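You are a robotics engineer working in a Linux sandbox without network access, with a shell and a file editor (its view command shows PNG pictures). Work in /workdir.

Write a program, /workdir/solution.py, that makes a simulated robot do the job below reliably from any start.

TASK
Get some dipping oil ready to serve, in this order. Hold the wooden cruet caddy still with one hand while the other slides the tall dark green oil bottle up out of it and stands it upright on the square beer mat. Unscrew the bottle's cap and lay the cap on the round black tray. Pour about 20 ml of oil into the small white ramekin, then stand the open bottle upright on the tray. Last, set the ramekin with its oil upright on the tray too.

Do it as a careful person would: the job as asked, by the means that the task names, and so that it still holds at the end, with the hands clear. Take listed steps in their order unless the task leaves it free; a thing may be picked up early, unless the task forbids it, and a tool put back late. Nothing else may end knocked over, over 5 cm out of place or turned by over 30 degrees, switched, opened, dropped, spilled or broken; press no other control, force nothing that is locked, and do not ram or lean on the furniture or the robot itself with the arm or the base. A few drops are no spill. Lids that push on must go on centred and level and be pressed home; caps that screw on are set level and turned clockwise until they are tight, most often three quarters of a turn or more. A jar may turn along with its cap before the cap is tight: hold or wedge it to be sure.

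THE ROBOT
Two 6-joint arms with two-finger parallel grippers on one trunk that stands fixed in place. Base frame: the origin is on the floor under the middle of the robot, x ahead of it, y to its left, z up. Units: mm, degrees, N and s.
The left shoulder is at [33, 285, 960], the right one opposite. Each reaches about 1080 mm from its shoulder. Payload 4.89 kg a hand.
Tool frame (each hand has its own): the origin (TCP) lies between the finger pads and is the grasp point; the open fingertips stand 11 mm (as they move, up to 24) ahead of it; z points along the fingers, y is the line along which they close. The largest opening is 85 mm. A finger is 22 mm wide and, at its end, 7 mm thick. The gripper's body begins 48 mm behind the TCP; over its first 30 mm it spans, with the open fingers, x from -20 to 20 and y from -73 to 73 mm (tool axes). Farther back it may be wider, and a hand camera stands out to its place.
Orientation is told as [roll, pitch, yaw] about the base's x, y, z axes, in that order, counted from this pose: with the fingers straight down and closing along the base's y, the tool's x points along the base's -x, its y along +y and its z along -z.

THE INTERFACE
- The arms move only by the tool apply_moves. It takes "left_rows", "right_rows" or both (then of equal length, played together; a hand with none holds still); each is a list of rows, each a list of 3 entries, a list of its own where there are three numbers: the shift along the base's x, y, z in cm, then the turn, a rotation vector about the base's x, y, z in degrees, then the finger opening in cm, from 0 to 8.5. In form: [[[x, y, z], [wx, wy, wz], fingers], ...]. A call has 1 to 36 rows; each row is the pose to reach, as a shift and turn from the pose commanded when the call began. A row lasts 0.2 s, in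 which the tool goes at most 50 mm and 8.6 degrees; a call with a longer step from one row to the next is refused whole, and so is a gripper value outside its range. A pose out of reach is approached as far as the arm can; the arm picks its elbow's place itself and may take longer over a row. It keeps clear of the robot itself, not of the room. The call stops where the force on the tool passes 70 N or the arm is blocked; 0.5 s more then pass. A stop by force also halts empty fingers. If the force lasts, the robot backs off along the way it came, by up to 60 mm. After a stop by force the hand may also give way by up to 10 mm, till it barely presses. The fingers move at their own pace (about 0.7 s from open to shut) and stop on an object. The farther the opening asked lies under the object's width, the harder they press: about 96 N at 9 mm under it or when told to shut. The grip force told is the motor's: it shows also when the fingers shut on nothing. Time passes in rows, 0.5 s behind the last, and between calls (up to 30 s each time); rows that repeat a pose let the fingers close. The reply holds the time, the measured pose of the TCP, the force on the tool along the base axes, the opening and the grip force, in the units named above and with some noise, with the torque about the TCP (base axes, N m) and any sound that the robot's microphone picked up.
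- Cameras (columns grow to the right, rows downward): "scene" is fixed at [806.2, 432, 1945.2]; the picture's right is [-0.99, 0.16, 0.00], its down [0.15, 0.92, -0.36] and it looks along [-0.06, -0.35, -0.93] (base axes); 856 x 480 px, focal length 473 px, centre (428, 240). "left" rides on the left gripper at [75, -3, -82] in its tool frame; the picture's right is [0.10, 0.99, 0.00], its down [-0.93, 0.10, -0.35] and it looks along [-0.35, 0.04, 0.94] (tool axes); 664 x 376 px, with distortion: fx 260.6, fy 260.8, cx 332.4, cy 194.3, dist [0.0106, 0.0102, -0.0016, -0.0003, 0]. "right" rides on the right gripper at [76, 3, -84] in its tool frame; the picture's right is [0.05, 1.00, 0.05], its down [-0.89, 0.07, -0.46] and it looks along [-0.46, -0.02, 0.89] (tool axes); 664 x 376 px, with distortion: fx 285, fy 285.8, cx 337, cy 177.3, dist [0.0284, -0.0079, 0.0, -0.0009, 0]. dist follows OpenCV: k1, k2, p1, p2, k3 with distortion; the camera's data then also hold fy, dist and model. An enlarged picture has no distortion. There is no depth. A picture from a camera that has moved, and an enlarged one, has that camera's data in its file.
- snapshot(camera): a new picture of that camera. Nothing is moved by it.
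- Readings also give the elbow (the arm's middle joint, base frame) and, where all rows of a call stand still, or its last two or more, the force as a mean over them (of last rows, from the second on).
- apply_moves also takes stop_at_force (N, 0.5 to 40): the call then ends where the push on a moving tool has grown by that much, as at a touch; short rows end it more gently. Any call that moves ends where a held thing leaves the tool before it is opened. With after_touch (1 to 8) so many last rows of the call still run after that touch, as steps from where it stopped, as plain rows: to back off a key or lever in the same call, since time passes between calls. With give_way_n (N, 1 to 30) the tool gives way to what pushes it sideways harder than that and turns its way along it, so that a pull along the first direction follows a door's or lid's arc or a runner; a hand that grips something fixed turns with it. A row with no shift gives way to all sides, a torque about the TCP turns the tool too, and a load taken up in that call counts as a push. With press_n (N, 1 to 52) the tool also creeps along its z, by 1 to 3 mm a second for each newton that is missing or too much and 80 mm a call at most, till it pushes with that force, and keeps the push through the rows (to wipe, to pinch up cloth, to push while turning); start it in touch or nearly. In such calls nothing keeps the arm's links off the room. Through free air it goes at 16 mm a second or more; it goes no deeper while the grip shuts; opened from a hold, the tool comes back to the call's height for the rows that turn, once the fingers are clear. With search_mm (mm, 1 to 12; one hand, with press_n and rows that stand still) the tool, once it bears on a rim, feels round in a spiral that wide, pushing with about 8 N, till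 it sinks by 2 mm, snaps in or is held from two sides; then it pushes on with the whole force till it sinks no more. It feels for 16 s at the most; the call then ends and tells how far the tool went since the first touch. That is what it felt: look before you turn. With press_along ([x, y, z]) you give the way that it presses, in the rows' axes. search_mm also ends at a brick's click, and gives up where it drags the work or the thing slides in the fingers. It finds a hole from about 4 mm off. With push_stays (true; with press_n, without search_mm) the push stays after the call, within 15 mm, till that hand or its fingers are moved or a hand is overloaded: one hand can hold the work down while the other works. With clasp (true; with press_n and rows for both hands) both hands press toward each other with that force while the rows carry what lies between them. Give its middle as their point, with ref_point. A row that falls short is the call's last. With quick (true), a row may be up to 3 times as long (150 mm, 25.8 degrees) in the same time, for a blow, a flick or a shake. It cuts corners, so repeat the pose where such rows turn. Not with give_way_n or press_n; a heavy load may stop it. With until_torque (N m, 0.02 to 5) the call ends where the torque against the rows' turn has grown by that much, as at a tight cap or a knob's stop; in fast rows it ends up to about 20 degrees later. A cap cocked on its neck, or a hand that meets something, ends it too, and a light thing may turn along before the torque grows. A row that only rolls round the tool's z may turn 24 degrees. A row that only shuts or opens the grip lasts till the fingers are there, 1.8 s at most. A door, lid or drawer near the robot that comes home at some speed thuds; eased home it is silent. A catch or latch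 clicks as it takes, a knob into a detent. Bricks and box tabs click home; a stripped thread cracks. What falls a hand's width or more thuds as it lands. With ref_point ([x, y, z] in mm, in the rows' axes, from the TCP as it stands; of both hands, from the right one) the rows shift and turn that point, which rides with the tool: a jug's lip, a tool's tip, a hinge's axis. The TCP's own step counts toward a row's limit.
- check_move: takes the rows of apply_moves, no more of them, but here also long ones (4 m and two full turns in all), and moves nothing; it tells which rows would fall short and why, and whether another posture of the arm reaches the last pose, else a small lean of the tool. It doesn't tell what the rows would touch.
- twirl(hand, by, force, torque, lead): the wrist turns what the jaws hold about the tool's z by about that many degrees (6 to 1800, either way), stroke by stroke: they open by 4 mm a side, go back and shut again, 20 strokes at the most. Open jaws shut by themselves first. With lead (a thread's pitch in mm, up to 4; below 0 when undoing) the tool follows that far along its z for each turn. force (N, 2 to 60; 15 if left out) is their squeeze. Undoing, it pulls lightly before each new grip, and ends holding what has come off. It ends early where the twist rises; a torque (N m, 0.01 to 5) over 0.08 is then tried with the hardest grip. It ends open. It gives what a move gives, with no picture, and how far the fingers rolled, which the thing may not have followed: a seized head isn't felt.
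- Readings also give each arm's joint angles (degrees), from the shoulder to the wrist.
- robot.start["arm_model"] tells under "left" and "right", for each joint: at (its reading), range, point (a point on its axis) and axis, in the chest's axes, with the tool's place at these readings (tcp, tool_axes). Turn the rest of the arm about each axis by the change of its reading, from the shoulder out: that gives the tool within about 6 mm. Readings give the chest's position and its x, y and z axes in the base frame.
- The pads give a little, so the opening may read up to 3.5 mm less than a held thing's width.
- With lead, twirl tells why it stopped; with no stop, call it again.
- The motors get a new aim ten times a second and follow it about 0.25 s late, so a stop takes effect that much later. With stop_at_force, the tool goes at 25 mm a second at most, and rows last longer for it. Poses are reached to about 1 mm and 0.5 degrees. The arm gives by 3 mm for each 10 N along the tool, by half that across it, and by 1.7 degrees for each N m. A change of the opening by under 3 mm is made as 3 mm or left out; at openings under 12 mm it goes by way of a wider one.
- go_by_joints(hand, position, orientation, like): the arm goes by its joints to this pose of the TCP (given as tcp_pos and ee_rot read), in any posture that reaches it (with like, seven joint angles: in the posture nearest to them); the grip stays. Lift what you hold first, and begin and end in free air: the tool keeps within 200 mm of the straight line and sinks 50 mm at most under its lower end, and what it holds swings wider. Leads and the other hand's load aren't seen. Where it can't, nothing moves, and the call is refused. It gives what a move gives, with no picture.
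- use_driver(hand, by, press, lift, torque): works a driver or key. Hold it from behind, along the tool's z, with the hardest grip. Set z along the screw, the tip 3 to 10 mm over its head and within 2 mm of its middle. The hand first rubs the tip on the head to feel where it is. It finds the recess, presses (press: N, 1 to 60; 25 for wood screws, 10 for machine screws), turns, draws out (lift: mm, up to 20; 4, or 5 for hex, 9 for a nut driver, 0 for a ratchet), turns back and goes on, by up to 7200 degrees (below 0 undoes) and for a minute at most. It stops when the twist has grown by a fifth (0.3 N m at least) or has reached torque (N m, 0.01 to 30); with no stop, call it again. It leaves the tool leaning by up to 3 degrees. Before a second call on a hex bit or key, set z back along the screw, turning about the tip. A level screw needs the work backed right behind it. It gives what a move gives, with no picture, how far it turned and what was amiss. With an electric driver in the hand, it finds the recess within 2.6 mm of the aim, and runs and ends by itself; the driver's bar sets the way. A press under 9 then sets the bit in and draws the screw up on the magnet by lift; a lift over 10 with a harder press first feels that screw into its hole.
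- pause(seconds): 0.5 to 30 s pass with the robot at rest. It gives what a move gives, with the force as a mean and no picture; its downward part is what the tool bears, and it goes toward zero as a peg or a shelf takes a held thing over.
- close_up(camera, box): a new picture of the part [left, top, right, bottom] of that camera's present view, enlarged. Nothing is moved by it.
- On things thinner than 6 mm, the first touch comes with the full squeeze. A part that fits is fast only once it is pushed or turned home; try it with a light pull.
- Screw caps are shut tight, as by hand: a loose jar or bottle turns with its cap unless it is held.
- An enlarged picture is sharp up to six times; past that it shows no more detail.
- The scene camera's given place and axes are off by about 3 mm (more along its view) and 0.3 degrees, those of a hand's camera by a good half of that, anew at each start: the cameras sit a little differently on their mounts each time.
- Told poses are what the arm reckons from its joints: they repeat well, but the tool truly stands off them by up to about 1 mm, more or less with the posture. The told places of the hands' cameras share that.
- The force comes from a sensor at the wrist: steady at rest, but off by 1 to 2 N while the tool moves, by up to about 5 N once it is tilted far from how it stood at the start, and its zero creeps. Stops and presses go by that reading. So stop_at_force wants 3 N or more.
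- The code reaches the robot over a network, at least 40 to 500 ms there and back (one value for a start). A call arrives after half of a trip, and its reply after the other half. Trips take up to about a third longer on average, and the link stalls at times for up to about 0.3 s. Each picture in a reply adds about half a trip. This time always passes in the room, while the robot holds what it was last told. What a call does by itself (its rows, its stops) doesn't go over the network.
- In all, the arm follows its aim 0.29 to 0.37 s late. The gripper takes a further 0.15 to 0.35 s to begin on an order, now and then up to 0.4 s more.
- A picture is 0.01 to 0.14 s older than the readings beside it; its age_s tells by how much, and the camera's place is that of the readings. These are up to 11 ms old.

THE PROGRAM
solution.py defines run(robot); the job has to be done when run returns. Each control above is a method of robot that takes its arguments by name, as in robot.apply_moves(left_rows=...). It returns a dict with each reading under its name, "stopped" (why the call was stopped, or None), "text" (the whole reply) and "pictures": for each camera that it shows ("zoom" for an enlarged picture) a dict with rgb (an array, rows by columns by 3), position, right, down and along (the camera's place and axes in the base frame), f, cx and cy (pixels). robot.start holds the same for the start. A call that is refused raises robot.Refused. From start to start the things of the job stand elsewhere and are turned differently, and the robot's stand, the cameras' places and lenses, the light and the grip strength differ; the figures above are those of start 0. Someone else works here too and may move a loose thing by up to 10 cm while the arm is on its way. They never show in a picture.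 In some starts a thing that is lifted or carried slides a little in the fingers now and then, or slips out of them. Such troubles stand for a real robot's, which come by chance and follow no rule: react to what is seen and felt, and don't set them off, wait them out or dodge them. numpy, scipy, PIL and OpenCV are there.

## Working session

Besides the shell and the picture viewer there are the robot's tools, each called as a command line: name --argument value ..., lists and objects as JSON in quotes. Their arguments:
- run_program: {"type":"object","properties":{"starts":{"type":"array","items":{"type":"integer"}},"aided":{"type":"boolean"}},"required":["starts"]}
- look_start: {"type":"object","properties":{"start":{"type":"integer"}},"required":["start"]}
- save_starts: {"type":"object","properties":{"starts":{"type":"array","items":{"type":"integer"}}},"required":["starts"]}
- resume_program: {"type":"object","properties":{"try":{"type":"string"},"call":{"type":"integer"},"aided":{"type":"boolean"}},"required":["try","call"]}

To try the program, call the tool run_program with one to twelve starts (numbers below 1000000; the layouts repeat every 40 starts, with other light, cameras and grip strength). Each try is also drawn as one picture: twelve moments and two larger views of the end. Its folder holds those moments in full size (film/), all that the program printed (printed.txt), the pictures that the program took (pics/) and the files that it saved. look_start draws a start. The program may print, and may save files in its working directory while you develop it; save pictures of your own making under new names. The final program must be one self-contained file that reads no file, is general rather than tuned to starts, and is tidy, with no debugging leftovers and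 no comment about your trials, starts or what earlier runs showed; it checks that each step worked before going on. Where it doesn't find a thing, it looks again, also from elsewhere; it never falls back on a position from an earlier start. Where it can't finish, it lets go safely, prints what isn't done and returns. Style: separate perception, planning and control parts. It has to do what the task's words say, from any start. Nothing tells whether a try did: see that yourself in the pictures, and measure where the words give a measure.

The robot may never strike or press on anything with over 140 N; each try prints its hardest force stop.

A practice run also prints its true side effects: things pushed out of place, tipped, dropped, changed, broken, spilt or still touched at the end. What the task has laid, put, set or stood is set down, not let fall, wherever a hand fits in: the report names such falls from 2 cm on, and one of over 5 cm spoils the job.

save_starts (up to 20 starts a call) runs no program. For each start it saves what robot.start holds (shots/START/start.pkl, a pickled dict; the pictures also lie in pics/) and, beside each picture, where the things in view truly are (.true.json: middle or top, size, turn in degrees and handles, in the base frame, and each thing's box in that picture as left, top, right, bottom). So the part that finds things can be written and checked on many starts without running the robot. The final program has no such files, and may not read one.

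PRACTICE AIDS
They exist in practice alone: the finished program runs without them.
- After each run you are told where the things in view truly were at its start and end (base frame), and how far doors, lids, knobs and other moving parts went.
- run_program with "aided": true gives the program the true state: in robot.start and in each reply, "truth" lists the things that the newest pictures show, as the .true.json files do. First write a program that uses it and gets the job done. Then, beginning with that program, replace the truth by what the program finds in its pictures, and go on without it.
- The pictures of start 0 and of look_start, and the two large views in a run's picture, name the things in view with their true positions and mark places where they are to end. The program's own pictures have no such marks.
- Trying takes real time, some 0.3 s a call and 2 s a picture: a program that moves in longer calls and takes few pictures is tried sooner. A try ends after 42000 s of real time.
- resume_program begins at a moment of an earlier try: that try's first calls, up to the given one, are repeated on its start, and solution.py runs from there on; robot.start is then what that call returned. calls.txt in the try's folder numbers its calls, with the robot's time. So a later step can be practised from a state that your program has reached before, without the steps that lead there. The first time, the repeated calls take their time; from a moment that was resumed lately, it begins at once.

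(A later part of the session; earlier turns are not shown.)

run_program --starts '[0,7,13,38]' --aided true

```text
start 0: the program ran to its end; ended at 330 s after 204 calls; force stops 0; side effects: none; picture: runs/011_start0/film.png
truly, at the start (base frame, mm): cruet caddy middle [969.0, 30.0, 933.0], turned 118.0 degrees; tall oil bottle middle [993.0, -4.0, 905.0], turned -82.0 degrees; beer mat middle [1000.0, -141.0, 741.0], turned 72.0 degrees; round tray middle [816.0, 254.0, 752.0], turned 74.0 degrees; ramekin middle [757.0, -31.0, 764.0], turned -16.0 degrees
truly, at the end (base frame, mm): cruet caddy middle [969.0, 30.0, 933.0], turned 118.0 degrees; tall oil bottle middle [814.0, 142.0, 901.0], turned -131.0 degrees; beer mat middle [1000.0, -141.0, 741.0], turned 72.0 degrees; round tray middle [816.0, 254.0, 752.0], turned 74.0 degrees; ramekin middle [726.0, 298.0, 767.0], turned -126.0 degrees
truly, parts that move: menu right panel turns from 172 (shut) to 0 (open) degrees: 43 at the start, 43 to 43 on the way, 43 at the end; menu left panel turns from 172 (shut) to 0 (open) degrees: 41 at the start, 41 to 41 on the way, 41 at the end
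l got  bottle err [-1.5 -0.3 -0.1] tilt 0.2/0
176 282.9 r set_fingers 2 [810.3 140.6 865.8] F [ 1.8 -0.3 -0.1] M [0.07, 0.03, 0.12] w 85.1   
177 285.0 r follow 6 [750.8 106.6 897.6] F [ 2.7  0.1 -0.1] M [0.04, 0.09, 0.14] w 85.1   
  see bottle l#178:0.90/1.00 r#179:0.96/0.65 2 [812.3 142.8 747.6] err [-1.7  0.8  3.1]
  see tray l#180:0.85/0.93 s#181:0.94/0.94 2 [812.3 257.  742.3] err [-3.7  3.   1.8]
  see tray l#182:0.88/0.92 s#183:0.93/0.94 2 [813.2 255.7 742.5] err [-2.8  1.7  2. ]
  see ramekin s#184:1.00/0.61 1 [751.9 -28.6 741.7] err [-5.1  2.4  0.7]
185 294.7 r follow 16 [ 500.7 -289.2 1222.4] F [ 0.8  0.6 -0.5] M [-0.04, 0.02, -0.01] w 85.1   
186 298.8 l follow 16 [735.9  15.  841.1] F [-0.6  0.2 -0.3] M [-0.03, -0.13, -0.01] w 32.3   
  see ramekin l#187:0.96/0.90 r#188:1.00/0.92 2 [756.6 -28.9 741.3] err [-0.4  2.1  0.3]
189 302.8 l follow 12 [755.9  12.9 792.4] F [-0.5 -0.1 -1.1] M [0.0, -0.15, 0.0] w 32.3   
190 304.8 l set_fingers 2 [755.9  12.7 792.9] F [-0.5 -0.4  0.1] M [-0.25, -0.16, -0.02] w 7.6   
191 306.5 l follow 4 [756.3  13.7 828.1] F [-0.1  0.2 -2.5] M [0.06, -0.05, -0.03] w 7.6   ramekin err [-0.1 -0.4  1.6] tilt 0.2/2
192 313.2 l follow 27 [771.6 289.7 834.6] F [-0.7  0.8 -1.8] M [-0.12, -0.2, 0.08] w 7.2   ramekin err [-1.4  1.8  2.1] tilt 0.2/2
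  see tray s#193:0.96/0.78 r#194:0.73/0.72 2 [806.6 252.3 741.3] err [-9.4 -1.7  0.8]
195 315.1 l follow 1 [764.3 286.5 833.6] F [-0.7  1.1 -2.3] M [-0.19, -0.16, 0.09] w 7.2   ramekin err [-0.8  1.6  2.3] tilt 0.1/2
196 318.7 l lower 25 [764.6 286.4 798.8] F [-0.1  1.2 -1.3] M [-0.14, -0.03, 0.05] w 7.2 stopped in row 14 (left hand): the force on the tool changed by as much as was asked; the commanded pose now lies on the row's line, as far along as the tool got  ramekin err [-1.6  1.5  1.6] tilt 0.2/2
197 320.6 l set_fingers 2 [764.7 286.5 798.9] F [-0.7  1.1  0.1] M [-0.15, -0.1, 0.09] w 32.3   
198 322.2 l follow 4 [770.8 300.7 846.5] F [ 0.   0.8 -0.1] M [-0.12, 0.0, 0.05] w 32.3   
  see ramekin l#199:1.00/0.92 r#200:1.00/1.00 2 [724.6 297.8 745.8] err [-1.4 -0.2  1.8]
  see tray r#201:0.62/0.81 s#202:0.98/0.79 2 [809.6 255.3 741. ] err [-6.4  1.3  0.5]
203 327.5 l follow 14 [ 499.6  350.3 1221.6] F [-0.4  0.9 -1.1] M [-0.14, -0.15, -0.05] w 32.3   
204 329.8 l set_fingers 2 [ 499.6  350.4 1221.5] F [-0.5  0.8 -1.2] M [-0.15, -0.15, -0.04] w 84.7   
Done, with about 21 ml of oil in the ramekin.




























































 END 204 329.8 oil 21.0

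start 7: the program ran to its end; ended at 271 s after 133 calls; force stops 0; side effects: oil cruet tipped; oil cruet is still touched; picture: runs/011_start7/film.png
truly, at the start (base frame, mm): cruet caddy middle [951.0, 21.0, 934.0], turned 7.0 degrees; tall oil bottle middle [921.0, 23.0, 906.0], turned -89.0 degrees; beer mat middle [696.0, -52.0, 742.0], turned 160.0 degrees; round tray middle [775.0, 330.0, 753.0], turned -169.0 degrees; ramekin middle [689.0, -264.0, 764.0], turned -139.0 degrees
truly, at the end (base frame, mm): cruet caddy middle [951.0, 19.0, 934.0], turned 7.0 degrees; tall oil bottle middle [658.0, -368.0, 912.0], turned -4.0 degrees; beer mat middle [696.0, -52.0, 742.0], turned 160.0 degrees; round tray middle [775.0, 330.0, 753.0], turned -169.0 degrees; ramekin middle [689.0, -264.0, 764.0], turned -139.0 degrees; salt shaker middle [996.0, -15.0, 793.0], turned -17.0 degrees; pepper shaker middle [985.0, 64.0, 793.0], turned -17.0 degrees; lid middle [735.0, 214.0, 756.0], turned -24.0 degrees
truly, parts that move: menu right panel turns from 172 (shut) to 0 (open) degrees: 43 at the start, 43 to 43 on the way, 43 at the end; menu left panel turns from 172 (shut) to 0 (open) degrees: 41 at the start, 41 to 41 on the way, 41 at the end
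a row can; nothing moved
104 220.0 l follow 16 [ 499.5  327.7 1223. ] F [ 0.7 -1.3 -0.6] M [0.16, 0.07, 0.01] w 85.2   
  see ramekin l#105:1.00/1.00 r#106:0.93/0.73 2 [ 689.7 -265.2  743.7] err [ 0.7 -1.2  2.7]
107 228.1 r follow 26 [ 559.9 -231.7  889.6] F [ 0.6 -1.  -5. ] M [0.13, 0.01, -0.01] w 51.9   bottle err [ 2.4 -0.7  3. ] tilt 40.2/40
108 232.3 l follow 16 [ 705.  -157.7  967.4] F [-0.3 -0.1  0.1] M [-0.01, -0.01, -0.04] w 85.2   
109 235.4 r follow 10 [ 524.4 -328.5  863.8] F [ 0.1 -0.6 -4.6] M [0.15, -0.03, 0.01] w 51.9   bottle err [2.4 0.2 2.7] tilt 59.7/59
  see ramekin l#110:1.00/1.00 s#111:1.00/0.51 2 [ 690.6 -262.9  743.8] err [1.6 1.1 2.8]
  oil #113 0.0
114 239.2 r follow 1 [ 526.8 -326.   863.5] F [ 0.1 -0.6 -4.6] M [0.14, -0.04, 0.03] w 51.9   bottle err [1.9 1.  2.1] tilt 60.3/60
  oil #115 0.0
115 239.2 r trickle 6 [ 526.8 -326.   863.5] F [ 0.1 -0.6 -4.6] M [0.14, -0.04, 0.03] w 51.9   bottle err [1.9 1.  3.1] tilt 60.3/60
116 243.4 r follow 11 [ 560.8 -229.2  890.3] F [-0.3 -1.2 -4.6] M [0.17, -0.08, 0.08] w 51.9   bottle err [ 2.2 -0.2  3.8] tilt 39.9/39
Trying to pour the oil: row 1 steps farther than a row can; nothing moved
117 247.8 l follow 16 [ 499.8  328.5 1223.4] F [ 0.6 -1.6  0. ] M [0.23, 0.08, 0.03] w 85.2   
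  see ramekin l#118:1.00/1.00 s#119:1.00/1.00 2 [ 689.3 -261.7  744. ] err [0.3 2.3 3. ]
120 255.9 r follow 26 [ 653.2 -390.6  889.2] F [ 0.4 -0.5 -6.7] M [0.22, 0.1, 0.0] w 51.9   bottle err [0.7 0.2 2.7] tilt 40.0/39
121 260.1 l follow 16 [ 732.7 -131.5  951.3] F [-0.8 -0.9  0.2] M [0.06, -0.04, -0.06] w 85.2   
122 263.1 r follow 10 [ 552.1 -372.4  863.8] F [ 0.6 -1.3 -6.3] M [0.28, 0.05, -0.03] w 51.9   bottle err [2.6 0.6 2.7] tilt 59.9/59
  see ramekin l#123:1.00/1.00 s#124:1.00/0.92 2 [ 690.6 -262.8  744. ] err [1.6 1.2 3. ]
  oil #126 0.0
127 266.9 r follow 1 [ 554.3 -373.9  864.4] F [ 0.3 -0.7 -6.7] M [0.24, 0.03, -0.04] w 51.9   bottle err [ 2.1 -0.1  2.2] tilt 60.0/60
  oil #128 0.0
128 266.9 r trickle 6 [ 554.3 -373.9  864.4] F [ 0.3 -0.7 -6.7] M [0.24, 0.03, -0.04] w 51.9   bottle err [ 2.1 -0.1  2.2] tilt 60.0/60
129 271.2 r follow 11 [ 654.1 -391.6  889.5] F [ 0.  -0.8 -6.6] M [0.25, 0.01, -0.05] w 51.9   bottle err [1.5 0.4 2.9] tilt 40.3/40
Trying to pour the oil: row 1 steps farther than a row can; nothing moved
Not done: pour the oil; stand the bottle on the tray; set the ramekin on the tray; take the hands away




























































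 END 129 271.2 oil 0.0

start 13: the program ran to its end; ended at 299 s after 187 calls; force stops 0; side effects: none; picture: runs/011_start13/film.png
truly, at the start (base frame, mm): cruet caddy middle [961.0, 42.0, 933.0], turned 105.0 degrees; tall oil bottle middle [980.0, 8.0, 905.0], turned 10.0 degrees; beer mat middle [1009.0, -362.0, 741.0], turned -4.0 degrees; round tray middle [791.0, 278.0, 753.0], turned 71.0 degrees; ramekin middle [786.0, -140.0, 763.0], turned -171.0 degrees
truly, at the end (base frame, mm): cruet caddy middle [961.0, 42.0, 933.0], turned 105.0 degrees; tall oil bottle middle [791.0, 184.0, 901.0], turned -25.0 degrees; beer mat middle [1009.0, -362.0, 741.0], turned -4.0 degrees; round tray middle [791.0, 278.0, 753.0], turned 71.0 degrees; ramekin middle [832.0, 297.0, 768.0], turned 113.0 degrees
truly, parts that move: menu left panel turns from 172 (shut) to 0 (open) degrees: 41 at the start, 41 to 41 on the way, 41 at the end; menu right panel turns from 172 (shut) to 0 (open) degrees: 43 at the start, 43 to 43 on the way, 43 at the end
 as the tool got  bottle err [-2.9 -8.4 -1.3] tilt 0.3/0
159 252.4 r set_fingers 2 [787.4 173.5 864.5] F [ 0.8 -0.1  1.6] M [-0.22, 0.22, 0.17] w 85.3   
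160 254.4 r follow 6 [747.6 118.2 895.8] F [ 1.2 -0.2  1.5] M [-0.22, 0.22, 0.21] w 85.3   
  see bottle l#161:0.88/1.00 r#162:0.97/0.78 2 [790.9 182.9 746.5] err [-0.1 -1.1  2. ]
  see tray r#163:0.78/0.81 l#164:0.95/0.88 2 [792.1 279.2 742.7] err [1.1 1.2 1.2]
  see tray l#165:0.98/0.88 r#166:0.74/0.81 2 [792.2 279.1 742.8] err [1.2 1.1 1.3]
  see ramekin s#167:0.97/1.00 1 [ 784.4 -139.8  740.4] err [-1.6  0.2  0.4]
168 263.3 r follow 17 [ 499.7 -365.3 1219.2] F [1.2 0.  0.5] M [-0.02, 0.19, 0.05] w 85.3   
169 267.5 l follow 17 [776.  -93.7 839.3] F [-0.1 -0.4  0.9] M [0.04, 0.01, 0.02] w 31.9   
  see ramekin l#170:0.96/0.90 r#171:0.98/0.92 2 [ 783.5 -139.4  742.1] err [-2.5  0.6  2.1]
172 271.1 l follow 11 [790.4 -97.4 793.6] F [-0.3 -0.6  1.2] M [0.08, 0.0, 0.03] w 31.6   
173 273.1 l set_fingers 2 [790.2 -97.5 793.6] F [-1.2 -0.9  1.1] M [-0.06, 0.02, -0.04] w 6.7   
174 274.7 l follow 4 [790.3 -98.4 829.8] F [ 0.  -0.7 -1.6] M [0.16, -0.01, 0.01] w 6.7   ramekin err [-2.5 -2.1  2.5] tilt 0.3/1
175 282.4 l follow 29 [872.1 301.7 834.3] F [-0.4  0.5 -2. ] M [-0.07, -0.14, 0.02] w 6.7   ramekin err [-2.8 -0.6  2.8] tilt 0.3/1
  see tray r#176:0.71/0.88 s#177:0.94/0.67 2 [791.  277.2 742.7] err [-0.  -0.8  1.2]
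178 284.0 l follow 1 [871.2 300.4 835.1] F [-0.2  1.  -2.3] M [-0.15, -0.11, 0.02] w 6.7   ramekin err [-1.9 -1.   3. ] tilt 0.3/1
179 288.0 l lower 25 [871.8 300.1 798.4] F [-0.3  0.3 -1.7] M [-0.03, -0.11, 0.02] w 6.7 stopped in row 16 (left hand): the force on the tool changed by as much as was asked; the commanded pose now lies on the row's line, as far along as the tool got  ramekin err [-2.5 -1.3  2.5] tilt 0.6/0
180 289.8 l set_fingers 2 [871.9 300.  798.5] F [-0.3  0.6  0.3] M [-0.08, -0.02, 0.02] w 31.9   
181 291.4 l follow 4 [872.4 316.  846.1] F [ 0.   0.6 -0.4] M [-0.11, 0.0, -0.01] w 31.9   
  see ramekin l#182:0.98/0.90 s#183:0.95/0.62 2 [831.9 297.2 747.7] err [-0.1  0.2  2.7]
  see tray r#184:0.75/0.89 l#185:0.88/0.44 2 [789.6 277.  742.8] err [-1.4 -1.   1.3]
186 296.5 l follow 15 [ 499.6  273.8 1218.3] F [ 0.8 -0.6  0.6] M [0.07, 0.12, 0.0] w 31.9   
187 298.6 l set_fingers 2 [ 499.7  273.7 1218.3] F [ 0.6 -0.7  0.3] M [0.08, 0.08, 0.02] w 84.7   
Done, with about 21 ml of oil in the ramekin.




























































 END 187 298.6 oil 21.5

start 38: the program ran to its end; ended at 329 s after 179 calls; force stops 0; side effects: none; picture: runs/011_start38/film.png
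truly, at the start (base frame, mm): cruet caddy middle [992.0, -191.0, 930.0], turned 180.0 degrees; tall oil bottle middle [1029.0, -194.0, 902.0], turned 84.0 degrees; beer mat middle [760.0, -372.0, 738.0], turned 134.0 degrees; round tray middle [920.0, 279.0, 750.0], turned 0.0 degrees; ramekin middle [753.0, -167.0, 760.0], turned 145.0 degrees
truly, at the end (base frame, mm): cruet caddy middle [990.0, -195.0, 930.0], turned -179.0 degrees; tall oil bottle middle [836.0, 182.0, 898.0], turned 127.0 degrees; beer mat middle [760.0, -372.0, 738.0], turned 134.0 degrees; round tray middle [920.0, 279.0, 750.0], turned 0.0 degrees; ramekin middle [964.0, 251.0, 764.0], turned -171.0 degrees
truly, parts that move: menu left panel turns from 172 (shut) to 0 (open) degrees: 41 at the start, 41 to 41 on the way, 41 at the end; menu right panel turns from 172 (shut) to 0 (open) degrees: 43 at the start, 43 to 43 on the way, 43 at the end
the tool got  bottle err [ 1.4 -0.   1. ] tilt 0.3/0
151 277.2 r set_fingers 2 [836.3 180.2 863.8] F [ 0.9 -2.7  0.1] M [0.15, 0.08, 0.36] w 85.2   
152 279.4 r follow 6 [785.6 135.  895.1] F [ 0.3 -2.6  0.2] M [0.15, 0.06, 0.3] w 85.2   
  see bottle l#153:0.94/0.91 r#154:0.76/0.70 2 [835.4 180.3 743.3] err [-1.6 -1.7  1.8]
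  see tray l#155:0.81/0.88 s#156:0.92/0.99 2 [918.2 275.7 738.9] err [-1.8 -3.3  0.4]
  see tray l#157:0.86/0.88 s#158:0.93/0.99 2 [917.  275.9 738.9] err [-3.  -3.1  0.4]
  see ramekin s#159:0.97/1.00 1 [ 750.1 -171.6  737.7] err [-2.9 -4.6  0.7]
160 289.4 r follow 18 [ 498.9 -377.  1217.3] F [ 0.7 -0.7  0.3] M [0.09, 0.15, 0.08] w 85.2   
161 293.7 l follow 17 [ 757.6 -126.4  836.1] F [ 0.7 -0.2  0.1] M [0.02, 0.12, -0.03] w 31.6   
  see ramekin l#162:1.00/0.90 r#163:1.00/1.00 2 [ 753.6 -168.8  737.7] err [ 0.6 -1.8  0.7]
164 298.0 l follow 12 [ 774.4 -131.8  789.5] F [-0.4 -0.3  0.4] M [0.03, -0.05, 0.02] w 31.6   
165 300.2 l set_fingers 2 [ 774.4 -131.7  790.8] F [0.5 0.  2.9] M [-0.25, 0.14, 0.01] w 6.8   
166 301.9 l follow 4 [ 774.1 -131.7  823.4] F [ 0.5 -0.2 -2.3] M [0.11, 0.02, -0.04] w 6.8   ramekin err [-3.1 -1.4  2.6] tilt 0.7/3
167 310.5 l follow 32 [955.7 294.4 831.2] F [ 0.4 -0.1 -2.7] M [0.08, 0.05, -0.01] w 6.8   ramekin err [-1.7 -2.9  2.9] tilt 0.1/3
  see tray r#168:0.78/0.88 s#169:0.95/0.86 2 [915.1 271.  738. ] err [-4.9 -8.  -0.5]
170 312.7 l follow 1 [952.8 290.2 830.4] F [ 0.2  0.1 -2.4] M [0.08, 0.02, -0.02] w 6.8   ramekin err [-1.6 -2.2  3.1] tilt 0.1/3
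171 316.2 l lower 25 [953.5 290.  797.3] F [0.5 0.4 0. ] M [0.0, 0.14, -0.01] w 6.8 stopped in row 14 (left hand): the force on the tool changed by as much as was asked; the commanded pose now lies on the row's line, as far along as the tool got  ramekin err [-1.8 -2.4  3.1] tilt 0.2/2
172 318.0 l set_fingers 2 [953.6 290.  797.4] F [0.5 0.  0.5] M [0.01, 0.1, 0.0] w 31.9   
173 319.7 l follow 4 [937.6 288.7 845.4] F [-0.1  0.1 -0.5] M [0.02, -0.05, -0.03] w 31.9   
  see ramekin l#174:0.98/0.92 r#175:1.00/0.76 2 [964.5 250.2 742.2] err [ 0.5 -0.8  1.2]
  see tray r#176:0.79/0.92 s#177:0.92/0.83 2 [914.7 272.1 737.2] err [-5.3 -6.9 -1.3]
178 326.6 l follow 19 [ 500.2  263.  1216.4] F [ 0.  -0.5  0.1] M [0.07, 0.01, 0.0] w 31.9   
179 328.7 l set_fingers 2 [ 500.3  262.7 1216.4] F [ 0.4 -0.2 -0.4] M [0.01, 0.02, -0.01] w 85.2   
Done, with about 20 ml of oil in the ramekin.




























































 END 179 328.7 oil 20.4
```

```bash
cd /workdir && ls -la . parts dev runs | head -120 && wc -l parts/*.py
```

```text
.:
total 132
drwxr-xr-x  8 agent agent  4096 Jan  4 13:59 .
drwxr-xr-x 22 root  root   4096 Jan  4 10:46 ..
drwxr-xr-x  2 agent agent  4096 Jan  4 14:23 dev
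drwxr-xr-x  2 agent agent  4096 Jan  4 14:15 parts
drwxr-xr-x  2 agent agent  4096 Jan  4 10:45 pics
drwxr-xr-x 25 agent agent  4096 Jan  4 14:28 runs
drwxr-xr-x 42 agent agent  4096 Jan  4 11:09 shots
-rw-r--r--  1 agent agent 95948 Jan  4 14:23 solution.py
drwxr-xr-x  3 agent agent  4096 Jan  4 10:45 start0

dev:
total 160
drwxr-xr-x 2 agent agent  4096 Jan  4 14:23 .
drwxr-xr-x 8 agent agent  4096 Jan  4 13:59 ..
-rw-r--r-- 1 agent agent   147 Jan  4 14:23 build.sh
-rw-r--r-- 1 agent agent  2813 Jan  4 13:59 common.py
-rw-r--r-- 1 agent agent  1820 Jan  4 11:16 explib.py
-rw-r--r-- 1 agent agent  3261 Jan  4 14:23 hook.py
-rw-r--r-- 1 agent agent  5653 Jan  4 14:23 mock.py
-rw-r--r-- 1 agent agent   216 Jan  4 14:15 mockall.sh
-rw-r--r-- 1 agent agent   579 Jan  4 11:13 mont.py
-rw-r--r-- 1 agent agent 92687 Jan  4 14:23 sol.py
-rw-r--r-- 1 agent agent   652 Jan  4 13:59 t1.py
-rw-r--r-- 1 agent agent  1372 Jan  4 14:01 t2.py
-rw-r--r-- 1 agent agent  1495 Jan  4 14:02 t3.py
-rw-r--r-- 1 agent agent   816 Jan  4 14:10 t4.py
-rw-r--r-- 1 agent agent  1266 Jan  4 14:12 t5.py
-rw-r--r-- 1 agent agent  1170 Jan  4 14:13 t6.py
-rw-r--r-- 1 agent agent  1193 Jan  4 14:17 t7.py

parts:
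total 116
drwxr-xr-x 2 agent agent  4096 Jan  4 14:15 .
drwxr-xr-x 8 agent agent  4096 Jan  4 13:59 ..
-rw-r--r-- 1 agent agent  5870 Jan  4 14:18 00_base.py
-rw-r--r-- 1 agent agent  9336 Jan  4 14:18 05_model.py
-rw-r--r-- 1 agent agent 15525 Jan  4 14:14 10_see.py
-rw-r--r-- 1 agent agent  2913 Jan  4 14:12 12_clutter.py
-rw-r--r-- 1 agent agent 12802 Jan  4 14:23 14_eyes.py
-rw-r--r-- 1 agent agent 25691 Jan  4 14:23 20_plan.py
-rw-r--r-- 1 agent agent  5420 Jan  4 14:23 30_control.py
-rw-r--r-- 1 agent agent 15130 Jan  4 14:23 40_job.py

runs:
total 100
drwxr-xr-x 25 agent agent 4096 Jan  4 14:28 .
drwxr-xr-x  8 agent agent 4096 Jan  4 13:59 ..
drwxr-xr-x  4 agent agent 4096 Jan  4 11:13 003_start0
drwxr-xr-x  4 agent agent 4096 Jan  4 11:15 004_start7
drwxr-xr-x  4 agent agent 4096 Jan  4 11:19 005_start7
drwxr-xr-x  4 agent agent 4096 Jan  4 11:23 006_start7
drwxr-xr-x  4 agent agent 4096 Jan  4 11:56 007_start7
drwxr-xr-x  4 agent agent 4096 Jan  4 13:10 008_start7
drwxr-xr-x  4 agent agent 4096 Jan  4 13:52 009_start7
drwxr-xr-x  4 agent agent 4096 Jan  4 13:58 010_start0
drwxr-xr-x  4 agent agent 4096 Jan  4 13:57 010_start11
drwxr-xr-x  4 agent agent 4096 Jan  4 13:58 010_start13
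drwxr-xr-x  4 agent agent 4096 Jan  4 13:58 010_start15
drwxr-xr-x  4 agent agent 4096 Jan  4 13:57 010_start18
drwxr-xr-x  4 agent agent 4096 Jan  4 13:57 010_start24
drwxr-xr-x  4 agent agent 4096 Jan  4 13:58 010_start34
drwxr-xr-x  4 agent agent 4096 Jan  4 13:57 010_start36
drwxr-xr-x  4 agent agent 4096 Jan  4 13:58 010_start38
drwxr-xr-x  4 agent agent 4096 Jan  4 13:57 010_start39
drwxr-xr-x  4 agent agent 4096 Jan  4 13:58 010_start4
drwxr-xr-x  4 agent agent 4096 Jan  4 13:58 010_start9
drwxr-xr-x  4 agent agent 4096 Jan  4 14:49 011_start0
drwxr-xr-x  4 agent agent 4096 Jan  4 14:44 011_start13
drwxr-xr-x  4 agent agent 4096 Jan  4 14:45 011_start38
drwxr-xr-x  4 agent agent 4096 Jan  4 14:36 011_start7
  181 parts/00_base.py
  189 parts/05_model.py
  307 parts/10_see.py
   58 parts/12_clutter.py
  243 parts/14_eyes.py
  495 parts/20_plan.py
  120 parts/30_control.py
  322 parts/40_job.py
 1915 total
```

```bash
cd /workdir && cat parts/00_base.py parts/05_model.py
```

```text
"""Get dipping oil ready to serve with a two-armed robot.

The file has five parts: geometry, perception (outlines of the things fitted to
the pictures), planning (kinematics, clearances, grasps and paths), control
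(the calls to the robot) and the job itself.  Lengths are in mm, angles in
degrees, and poses are 4 x 4 matrices in the base frame.
"""
import time
from copy import copy
from dataclasses import dataclass, replace
from itertools import chain, product

import cv2
import numpy as np
from scipy.sparse.csgraph import dijkstra
from scipy.spatial import ConvexHull, cKDTree
from scipy.spatial.distance import cdist
from scipy.spatial.transform import Rotation

HANDS = ("left", "right")
OTHER = {"left": "right", "right": "left"}
EX, EY, EZ = np.eye(3)

# Nominal shapes.  A thing's frame has its origin in the middle of its foot.
BOTTLE_PROFILE = np.array([(0, 27), (160, 27), (222, 11), (313, 11)], float)   # height, radius
BOTTLE_HEIGHT = 313.0
CAP_RADIUS, CAP_HEIGHT, CAP_TOP = 14.0, 22.0, 316.0
CADDY_HALF = np.array([80.0, 83.0])
CADDY_WALL, CADDY_FLOOR, CADDY_BOARD = 82.0, 8.0, 7.0
ROD_RADIUS = 4.5
HANDLE_HALF = np.array([(79, 82), (81, 270), (77, 285), (51, 341), (41, 358),
                        (28, 371), (14, 378), (0, 380.5)])                     # y, z
RAMEKIN_RADIUS, RAMEKIN_HEIGHT, RAMEKIN_BEAD = 45.3, 46.0, 2.5
MAT_HALF, MAT_THICKNESS = 50.0, 1.7
TRAY_RADIUS, TRAY_RIM, TRAY_FLOOR = 175.0, 24.0, 5.0
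USUAL_TABLE_HEIGHT = 745.0      # where the search begins; the cameras tell the true one


class Failure(Exception):
    """A step could not be done."""


class Slipped(Failure):
    """A thing has left the fingers."""

    def __init__(self, hand, thing):
        super().__init__(f"the {thing} slipped out of the {hand} hand")
        self.hand, self.thing = hand, thing


# =============================================================================
# Geometry
# =============================================================================

def norm(v):
    return np.linalg.norm(v, axis=-1)


def unit(v):
    v = np.asarray(v, float)
    return v / np.maximum(norm(v), 1e-9)[..., None]


def wrap(angle):
    return (angle + 180.0) % 360.0 - 180.0


def heading(angle):
    """Level unit vector(s) at an azimuth."""
    a = np.radians(angle)
    return np.stack([np.cos(a), np.sin(a), np.zeros_like(a)], -1)


def azimuth(v):
    return np.degrees(np.arctan2(v[..., 1], v[..., 0]))


def angle_between(a, b):
    return np.degrees(np.arccos(np.clip(np.sum(unit(a) * unit(b), -1), -1, 1)))


def frame(position=(0, 0, 0), axes=np.eye(3)):
    position, axes = np.asarray(position, float), np.asarray(axes, float)
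    pose = np.zeros(np.broadcast_shapes(position.shape[:-1], axes.shape[:-2]) + (4, 4))
    pose[..., :3, :3], pose[..., :3, 3], pose[..., 3, 3] = axes, position, 1.0
    return pose


def turn(axis, angle):
    """Pose(s) that turn about an axis through the origin."""
    vector = np.asarray(axis, float) * np.asarray(angle, float)[..., None]
    axes = Rotation.from_rotvec(vector.reshape(-1, 3), degrees=True).as_matrix()
    return frame(axes=axes.reshape(vector.shape + (3,)))


def slide(axis, distance):
    """Pose(s) that shift along an axis."""
    return frame(np.asarray(axis, float) * np.asarray(distance, float)[..., None])


def upright(position, yaw=0.0):
    return frame(position) @ turn(EZ, yaw)


def origin(pose):
    return pose[..., :3, 3]


def yaw_of(pose):
    return azimuth(pose[..., :3, 0])


def inverse(pose):
    return np.linalg.inv(pose)


def rotate(pose, vectors):
    return vectors @ np.swapaxes(pose[..., :3, :3], -1, -2)


def transform(pose, points):
    """Points (M, 3) as pose(s) (..., 4, 4) place them: (..., M, 3)."""
    return rotate(pose, points) + origin(pose)[..., None, :]


def turn_between(a, b):
    """Rotation vector, in base axes, that takes pose a to pose(s) b."""
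    return Rotation.from_matrix(b[..., :3, :3] @ a[:3, :3].T).as_rotvec(degrees=True)


def blend(a, b, shares):
    """Poses at these shares of the straight way from a to b."""
    return frame(origin(a) + shares[:, None] * (origin(b) - origin(a)), (turn(turn_between(a, b), shares) @ a)[:, :3, :3])


def line(poses, step=10.0, step_angle=3.0):
    """Poses along straight legs through the given ones, both ends included."""
    path = [poses[0][None]]
    for a, b in zip(poses[:-1], poses[1:]):
        count = np.ceil(max(norm(origin(b) - origin(a)) / step, norm(turn_between(a, b)) / step_angle, 1e-6))
        path.append(blend(a, b, np.arange(1, count + 1) / count))
    return np.concatenate(path)


def resample(corners, step):
    """Evenly spaced points of a polyline, and its directions there."""
    corners = np.asarray(corners, float)
    legs = np.diff(corners, axis=0)
    run = np.r_[0, np.cumsum(norm(legs))]
    count = max(1, round(run[-1] / step))
    at = (np.arange(count) + 0.5) * run[-1] / count
    points = np.stack([np.interp(at, run, column) for column in corners.T], -1)
    return points, unit(legs)[np.searchsorted(run, at) - 1]


def ring(radius, height, count):
    """Points of a level circle, anticlockwise, and its directions there."""
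    angles = (np.arange(count) + 0.5) * 360.0 / count
    return radius * heading(angles) + height * EZ, heading(angles + 90.0)


def rectangle(half_x, half_y, height):
    return [(sx * half_x, sy * half_y, height)
            for sx, sy in ((1, -1), (1, 1), (-1, 1), (-1, -1), (1, -1))]


def grid(*ranges):
    return np.stack(np.meshgrid(*ranges, indexing="ij"), -1).reshape(-1, len(ranges)).astype(float)


def spread(half, step):
    """Multiples of step that cover -half .. half."""
    count = int(np.ceil(half / step - 0.5))
    return step * np.arange(-count, count + 1)


def handle_curve():
    side = np.vstack([HANDLE_HALF, HANDLE_HALF[-2::-1] * (-1, 1)])
    return np.c_[np.zeros(len(side)), side]


# =============================================================================
# Models of the robot and the things, as balls (x, y, z, radius)
# =============================================================================

GRAIN = 4.5
NO_BALLS = np.zeros((0, 4))
FINGERS_DOWN = np.diag([-1.0, 1.0, -1.0, 1.0])


def balls_at(points, radius):
    points = np.asarray(points, float)
    return np.concatenate([points, np.broadcast_to(radius, points.shape[:-1])[..., None]], -1)


def placed(pose, balls):
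    return balls_at(transform(pose, balls[:, :3]), balls[:, 3])


def bottle_solid():
    heights = np.r_[27.0:220.0:14.0, 226.0:290.0:9.0]
    return np.vstack([balls_at(heights[:, None] * EZ, np.interp(heights, *BOTTLE_PROFILE.T)),
                      balls_at([294.0 * EZ, 304.0 * EZ], 15.5), balls_at(ring(22.5, GRAIN, 10)[0], GRAIN)])


def caddy_solid():
    walls = [resample(rectangle(*(CADDY_HALF - 4.0), height), 7.0)[0]
             for height in np.arange(CADDY_WALL - 4.0, 0.0, -9.0)]
    return np.vstack([balls_at(np.vstack(walls + [resample(handle_curve(), 4.0)[0]]), GRAIN),
                      balls_at(grid([40], [-42, 42], [50, 76]), 22.0)])


SOLIDS = {"bottle": bottle_solid(), "caddy": caddy_solid(), "mat": NO_BALLS,
          "cap": balls_at([CAP_HEIGHT / 2 * EZ], 16.0),
          "tray": balls_at(ring(TRAY_RADIUS - GRAIN, TRAY_RIM - GRAIN, 150)[0], GRAIN),
          "ramekin": balls_at(np.vstack([ring(40.5, height, 26)[0] for height in (5, 24, 41.5)]), GRAIN)}
FOOTPRINTS = {"bottle": ring(27.0, 0, 12)[0], "cap": ring(CAP_RADIUS, 0, 8)[0],
              "ramekin": ring(RAMEKIN_RADIUS, 0, 16)[0], "tray": ring(TRAY_RADIUS, 0, 36)[0],
              "mat": np.array(rectangle(MAT_HALF, MAT_HALF, 0)), "caddy": np.array(rectangle(*CADDY_HALF, 0))}


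def gripper_balls(opening):
    """The gripper with its camera, in the tool frame."""
    half, tip = opening / 2, 26.0 - 13.0 * (opening / 85.0) ** 2.7
    side = np.vstack([balls_at(grid([-6.5, 6.5], [half + 3.5], tip - np.array([4, 13, 23, 33])), GRAIN),
                      balls_at([(0, half + 10, tip - 44), (0, half + 16, tip - 60)], [12.0, 14.0]),
                      balls_at([(0, 16 + 0.5 * half, -50), (0, 44 + 0.22 * half, -72), (0, 18, -74)], 20.0),
                      balls_at([(82, 12, -98), (-42, 6, -100)], 23.0)])
    return np.vstack([side, side * (1, -1, 1, 1), balls_at([(55, 0, -125)], 24.0),
                      balls_at(grid([0], [0], [-112, -145, -180, -215, -255]), [38, 40, 40, 42, 52])])


def tool_axes(yaw, pitch, roll=0.0):
    """The tool pointing along an azimuth and down by pitch; unrolled, its camera is underneath."""
    return turn(EZ, yaw) @ turn(EY, np.asarray(pitch) - 90.0) @ FINGERS_DOWN @ turn(EZ, roll)


def tool_pose(reply, hand):
    axes = Rotation.from_euler("xyz", reply[hand + "_ee_rot"], degrees=True).as_matrix()
    return frame(reply[hand + "_tcp_pos"], axes) @ FINGERS_DOWN


class Arm:
    """Inverse kinematics of an arm in the posture it starts in: elbow up, wrist unflipped."""

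    def __init__(self, hand, start):
        model = start["arm_model"][hand]
        base, _, _, elbow, wrist, bend, centre = np.array(model["point"], float)
        across = np.array(model["axis"][1])
        self.sign = np.sign(model["axis"][0][2])
        self.base = base + start["chest position"]
        self.offset = abs((bend - base) @ across)
        self.upper, self.fore = (norm(np.cross(link, across)) for link in (elbow - base, wrist - elbow))
        self.link = abs((centre - bend) @ model["axis"][5])
        self.tool = (model["tcp"] - bend) @ np.array(model["tool_axes"][2])
        self.limits = np.delete(np.array(model["range"], float), 2, 0) + (4.0, -4.0)
        self.limits[2, 0], self.limits[4, 0] = 10.0, 12.0
        self.mount = inverse(tool_pose(start, hand)) @ View(hand, start["pictures"][hand]).pose

    def posture(self, poses):
        """Joint angles (..., 6) for tool poses, and the balls of the links (..., M, 4)."""
        x, z = poses[..., :3, 0], poses[..., :3, 2]
        centre = origin(poses) - self.tool * z - self.base
        out = np.sqrt(np.maximum(norm(centre[..., :2]) ** 2 - self.offset ** 2, 1.0))
        swing = azimuth(centre) - self.sign * np.degrees(np.arctan2(self.offset, out))
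        ahead, inward = heading(swing), self.sign * heading(swing + 90.0)
        dip = np.arctan2(-np.sum(z * ahead, -1), -z[..., 2])
        link = np.cos(dip)[..., None] * ahead - np.sin(dip)[..., None] * EZ
        out, up = out - self.link * np.cos(dip), centre[..., 2] + self.link * np.sin(dip)
        bend = np.arccos(np.clip((out ** 2 + up ** 2 - self.upper ** 2 - self.fore ** 2)
                                 / (2 * self.upper * self.fore), -1, 1))
        lean = np.arctan2(out, up) - np.arctan2(self.fore * np.sin(bend), self.upper + self.fore * np.cos(bend))
        roll = np.arctan2(self.sign * np.sum(np.cross(x, link) * z, -1), -np.sum(x * link, -1))
        angles = np.stack([self.sign * swing, np.degrees(lean), np.degrees(bend),
                           wrap(np.degrees(lean + bend - dip) - 100.0) + 100.0,
                           angle_between(z, inward), np.degrees(roll)], -1)

        elbow = self.upper * (np.sin(lean)[..., None] * ahead + np.cos(lean)[..., None] * EZ)
        wrist = out[..., None] * ahead + up[..., None] * EZ
        parts = [(elbow, 62.0), (wrist - 8.0 * inward, 52.0), (wrist + 65.0 * inward, 44.0),
                 (wrist + self.offset * inward - 12.0 * link, 52.0), (wrist + self.offset * inward + 45.0 * link, 44.0)]
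        parts += [(elbow + share * (wrist - elbow), 46.0) for share in np.arange(1, 8) / 8]
        parts += [(share * elbow + 150.0 * inward, 70.0) for share in (0.25, 0.5, 0.75, 1.0)]
        points, radii = zip(*parts)
        return angles, balls_at(self.base + np.stack(points, -2), radii)

    def leeway(self, angles):
        """Degrees to the nearest joint limit; below zero the pose is out of reach."""
        return np.minimum(angles - self.limits[:, 0], self.limits[:, 1] - angles).min(-1)


class World:
    """What is known of the room and the robot."""

    def __init__(self, start):
        self.arms = {hand: Arm(hand, start) for hand in HANDS}
        self.tools, self.openings = {}, {}
        self.poses = {}             # thing -> pose
        self.held = {}              # hand -> (thing, tool pose in the thing's frame)
        self.capped = True
        self.table_z = None
        self.table = None           # points known to lie on the table
        self.middle = None          # of the things, as they stood at first
        self.clutter = NO_BALLS
        self.update(start)

    def update(self, reply):
        for hand in HANDS:
            self.tools[hand], self.openings[hand] = tool_pose(reply, hand), max(reply[hand + "_grip_width"], 0.0)
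        for hand, (name, grip) in self.held.items():
            if name != "caddy":
                self.poses[name] = self.tools[hand] @ inverse(grip)

    def parts(self, name):
        return ("bottle", "cap") if self.capped and name in ("bottle", "cap") else (name,)

    def riders(self, name):
        """The things that stand on or in a thing."""
        return [other for other in ("bottle", "cap", "ramekin")
                if name in ("caddy", "tray") and other in self.poses and not self.holder(other)
                and outside_hull(self.footprint(name), self.position(other)) < 0]

    def set_pose(self, name, pose):
        if norm(transform(pose, FOOTPRINTS[name]) - self.footprint(name)).max() > 10.0:
            for rider in self.riders(name):
                self.poses[rider] = frame(origin(pose @ inverse(self.poses[name]) @ self.poses[rider]))
        self.poses[name] = pose
        if self.holder(name):
            self.attach(self.holder(name), name)

    def attach(self, hand, name):
        self.held[hand] = name, inverse(self.poses[name]) @ self.tools[hand]

    def imagine(self, name, pose):
        """The world as it would be with a thing set down and both hands free."""
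        later = copy(self)
        later.poses, later.held = dict(self.poses), {}
        later.set_pose(name, pose)
        return later

    def holder(self, name):
        return next((hand for hand, (held, _) in self.held.items() if held == name), None)

    def position(self, name):
        return origin(self.poses[name])

    def footprint(self, name):
        return transform(self.poses[name], FOOTPRINTS[name])

    def bottle_in_caddy(self):
        x, y, z = origin(inverse(self.poses["caddy"]) @ self.poses["bottle"])
        return max(abs(x), abs(y)) < CADDY_HALF[0] and z < CADDY_WALL

    def gear(self, hand):
        """The gripper and its load, in the tool frame."""
        balls = gripper_balls(self.openings[hand])
        if hand in self.held:
            name, grip = self.held[hand]
            balls = np.vstack([balls, placed(inverse(grip), SOLIDS[name])])
        return balls

    def arm_balls(self, hand):
        tool = self.tools[hand]
        return np.vstack([self.arms[hand].posture(tool)[1], placed(tool, gripper_balls(self.openings[hand]))])

    def thing_balls(self, without=()):
        return np.vstack([NO_BALLS] + [placed(pose, SOLIDS[name])
                                       for name, pose in self.poses.items() if name not in without])
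```

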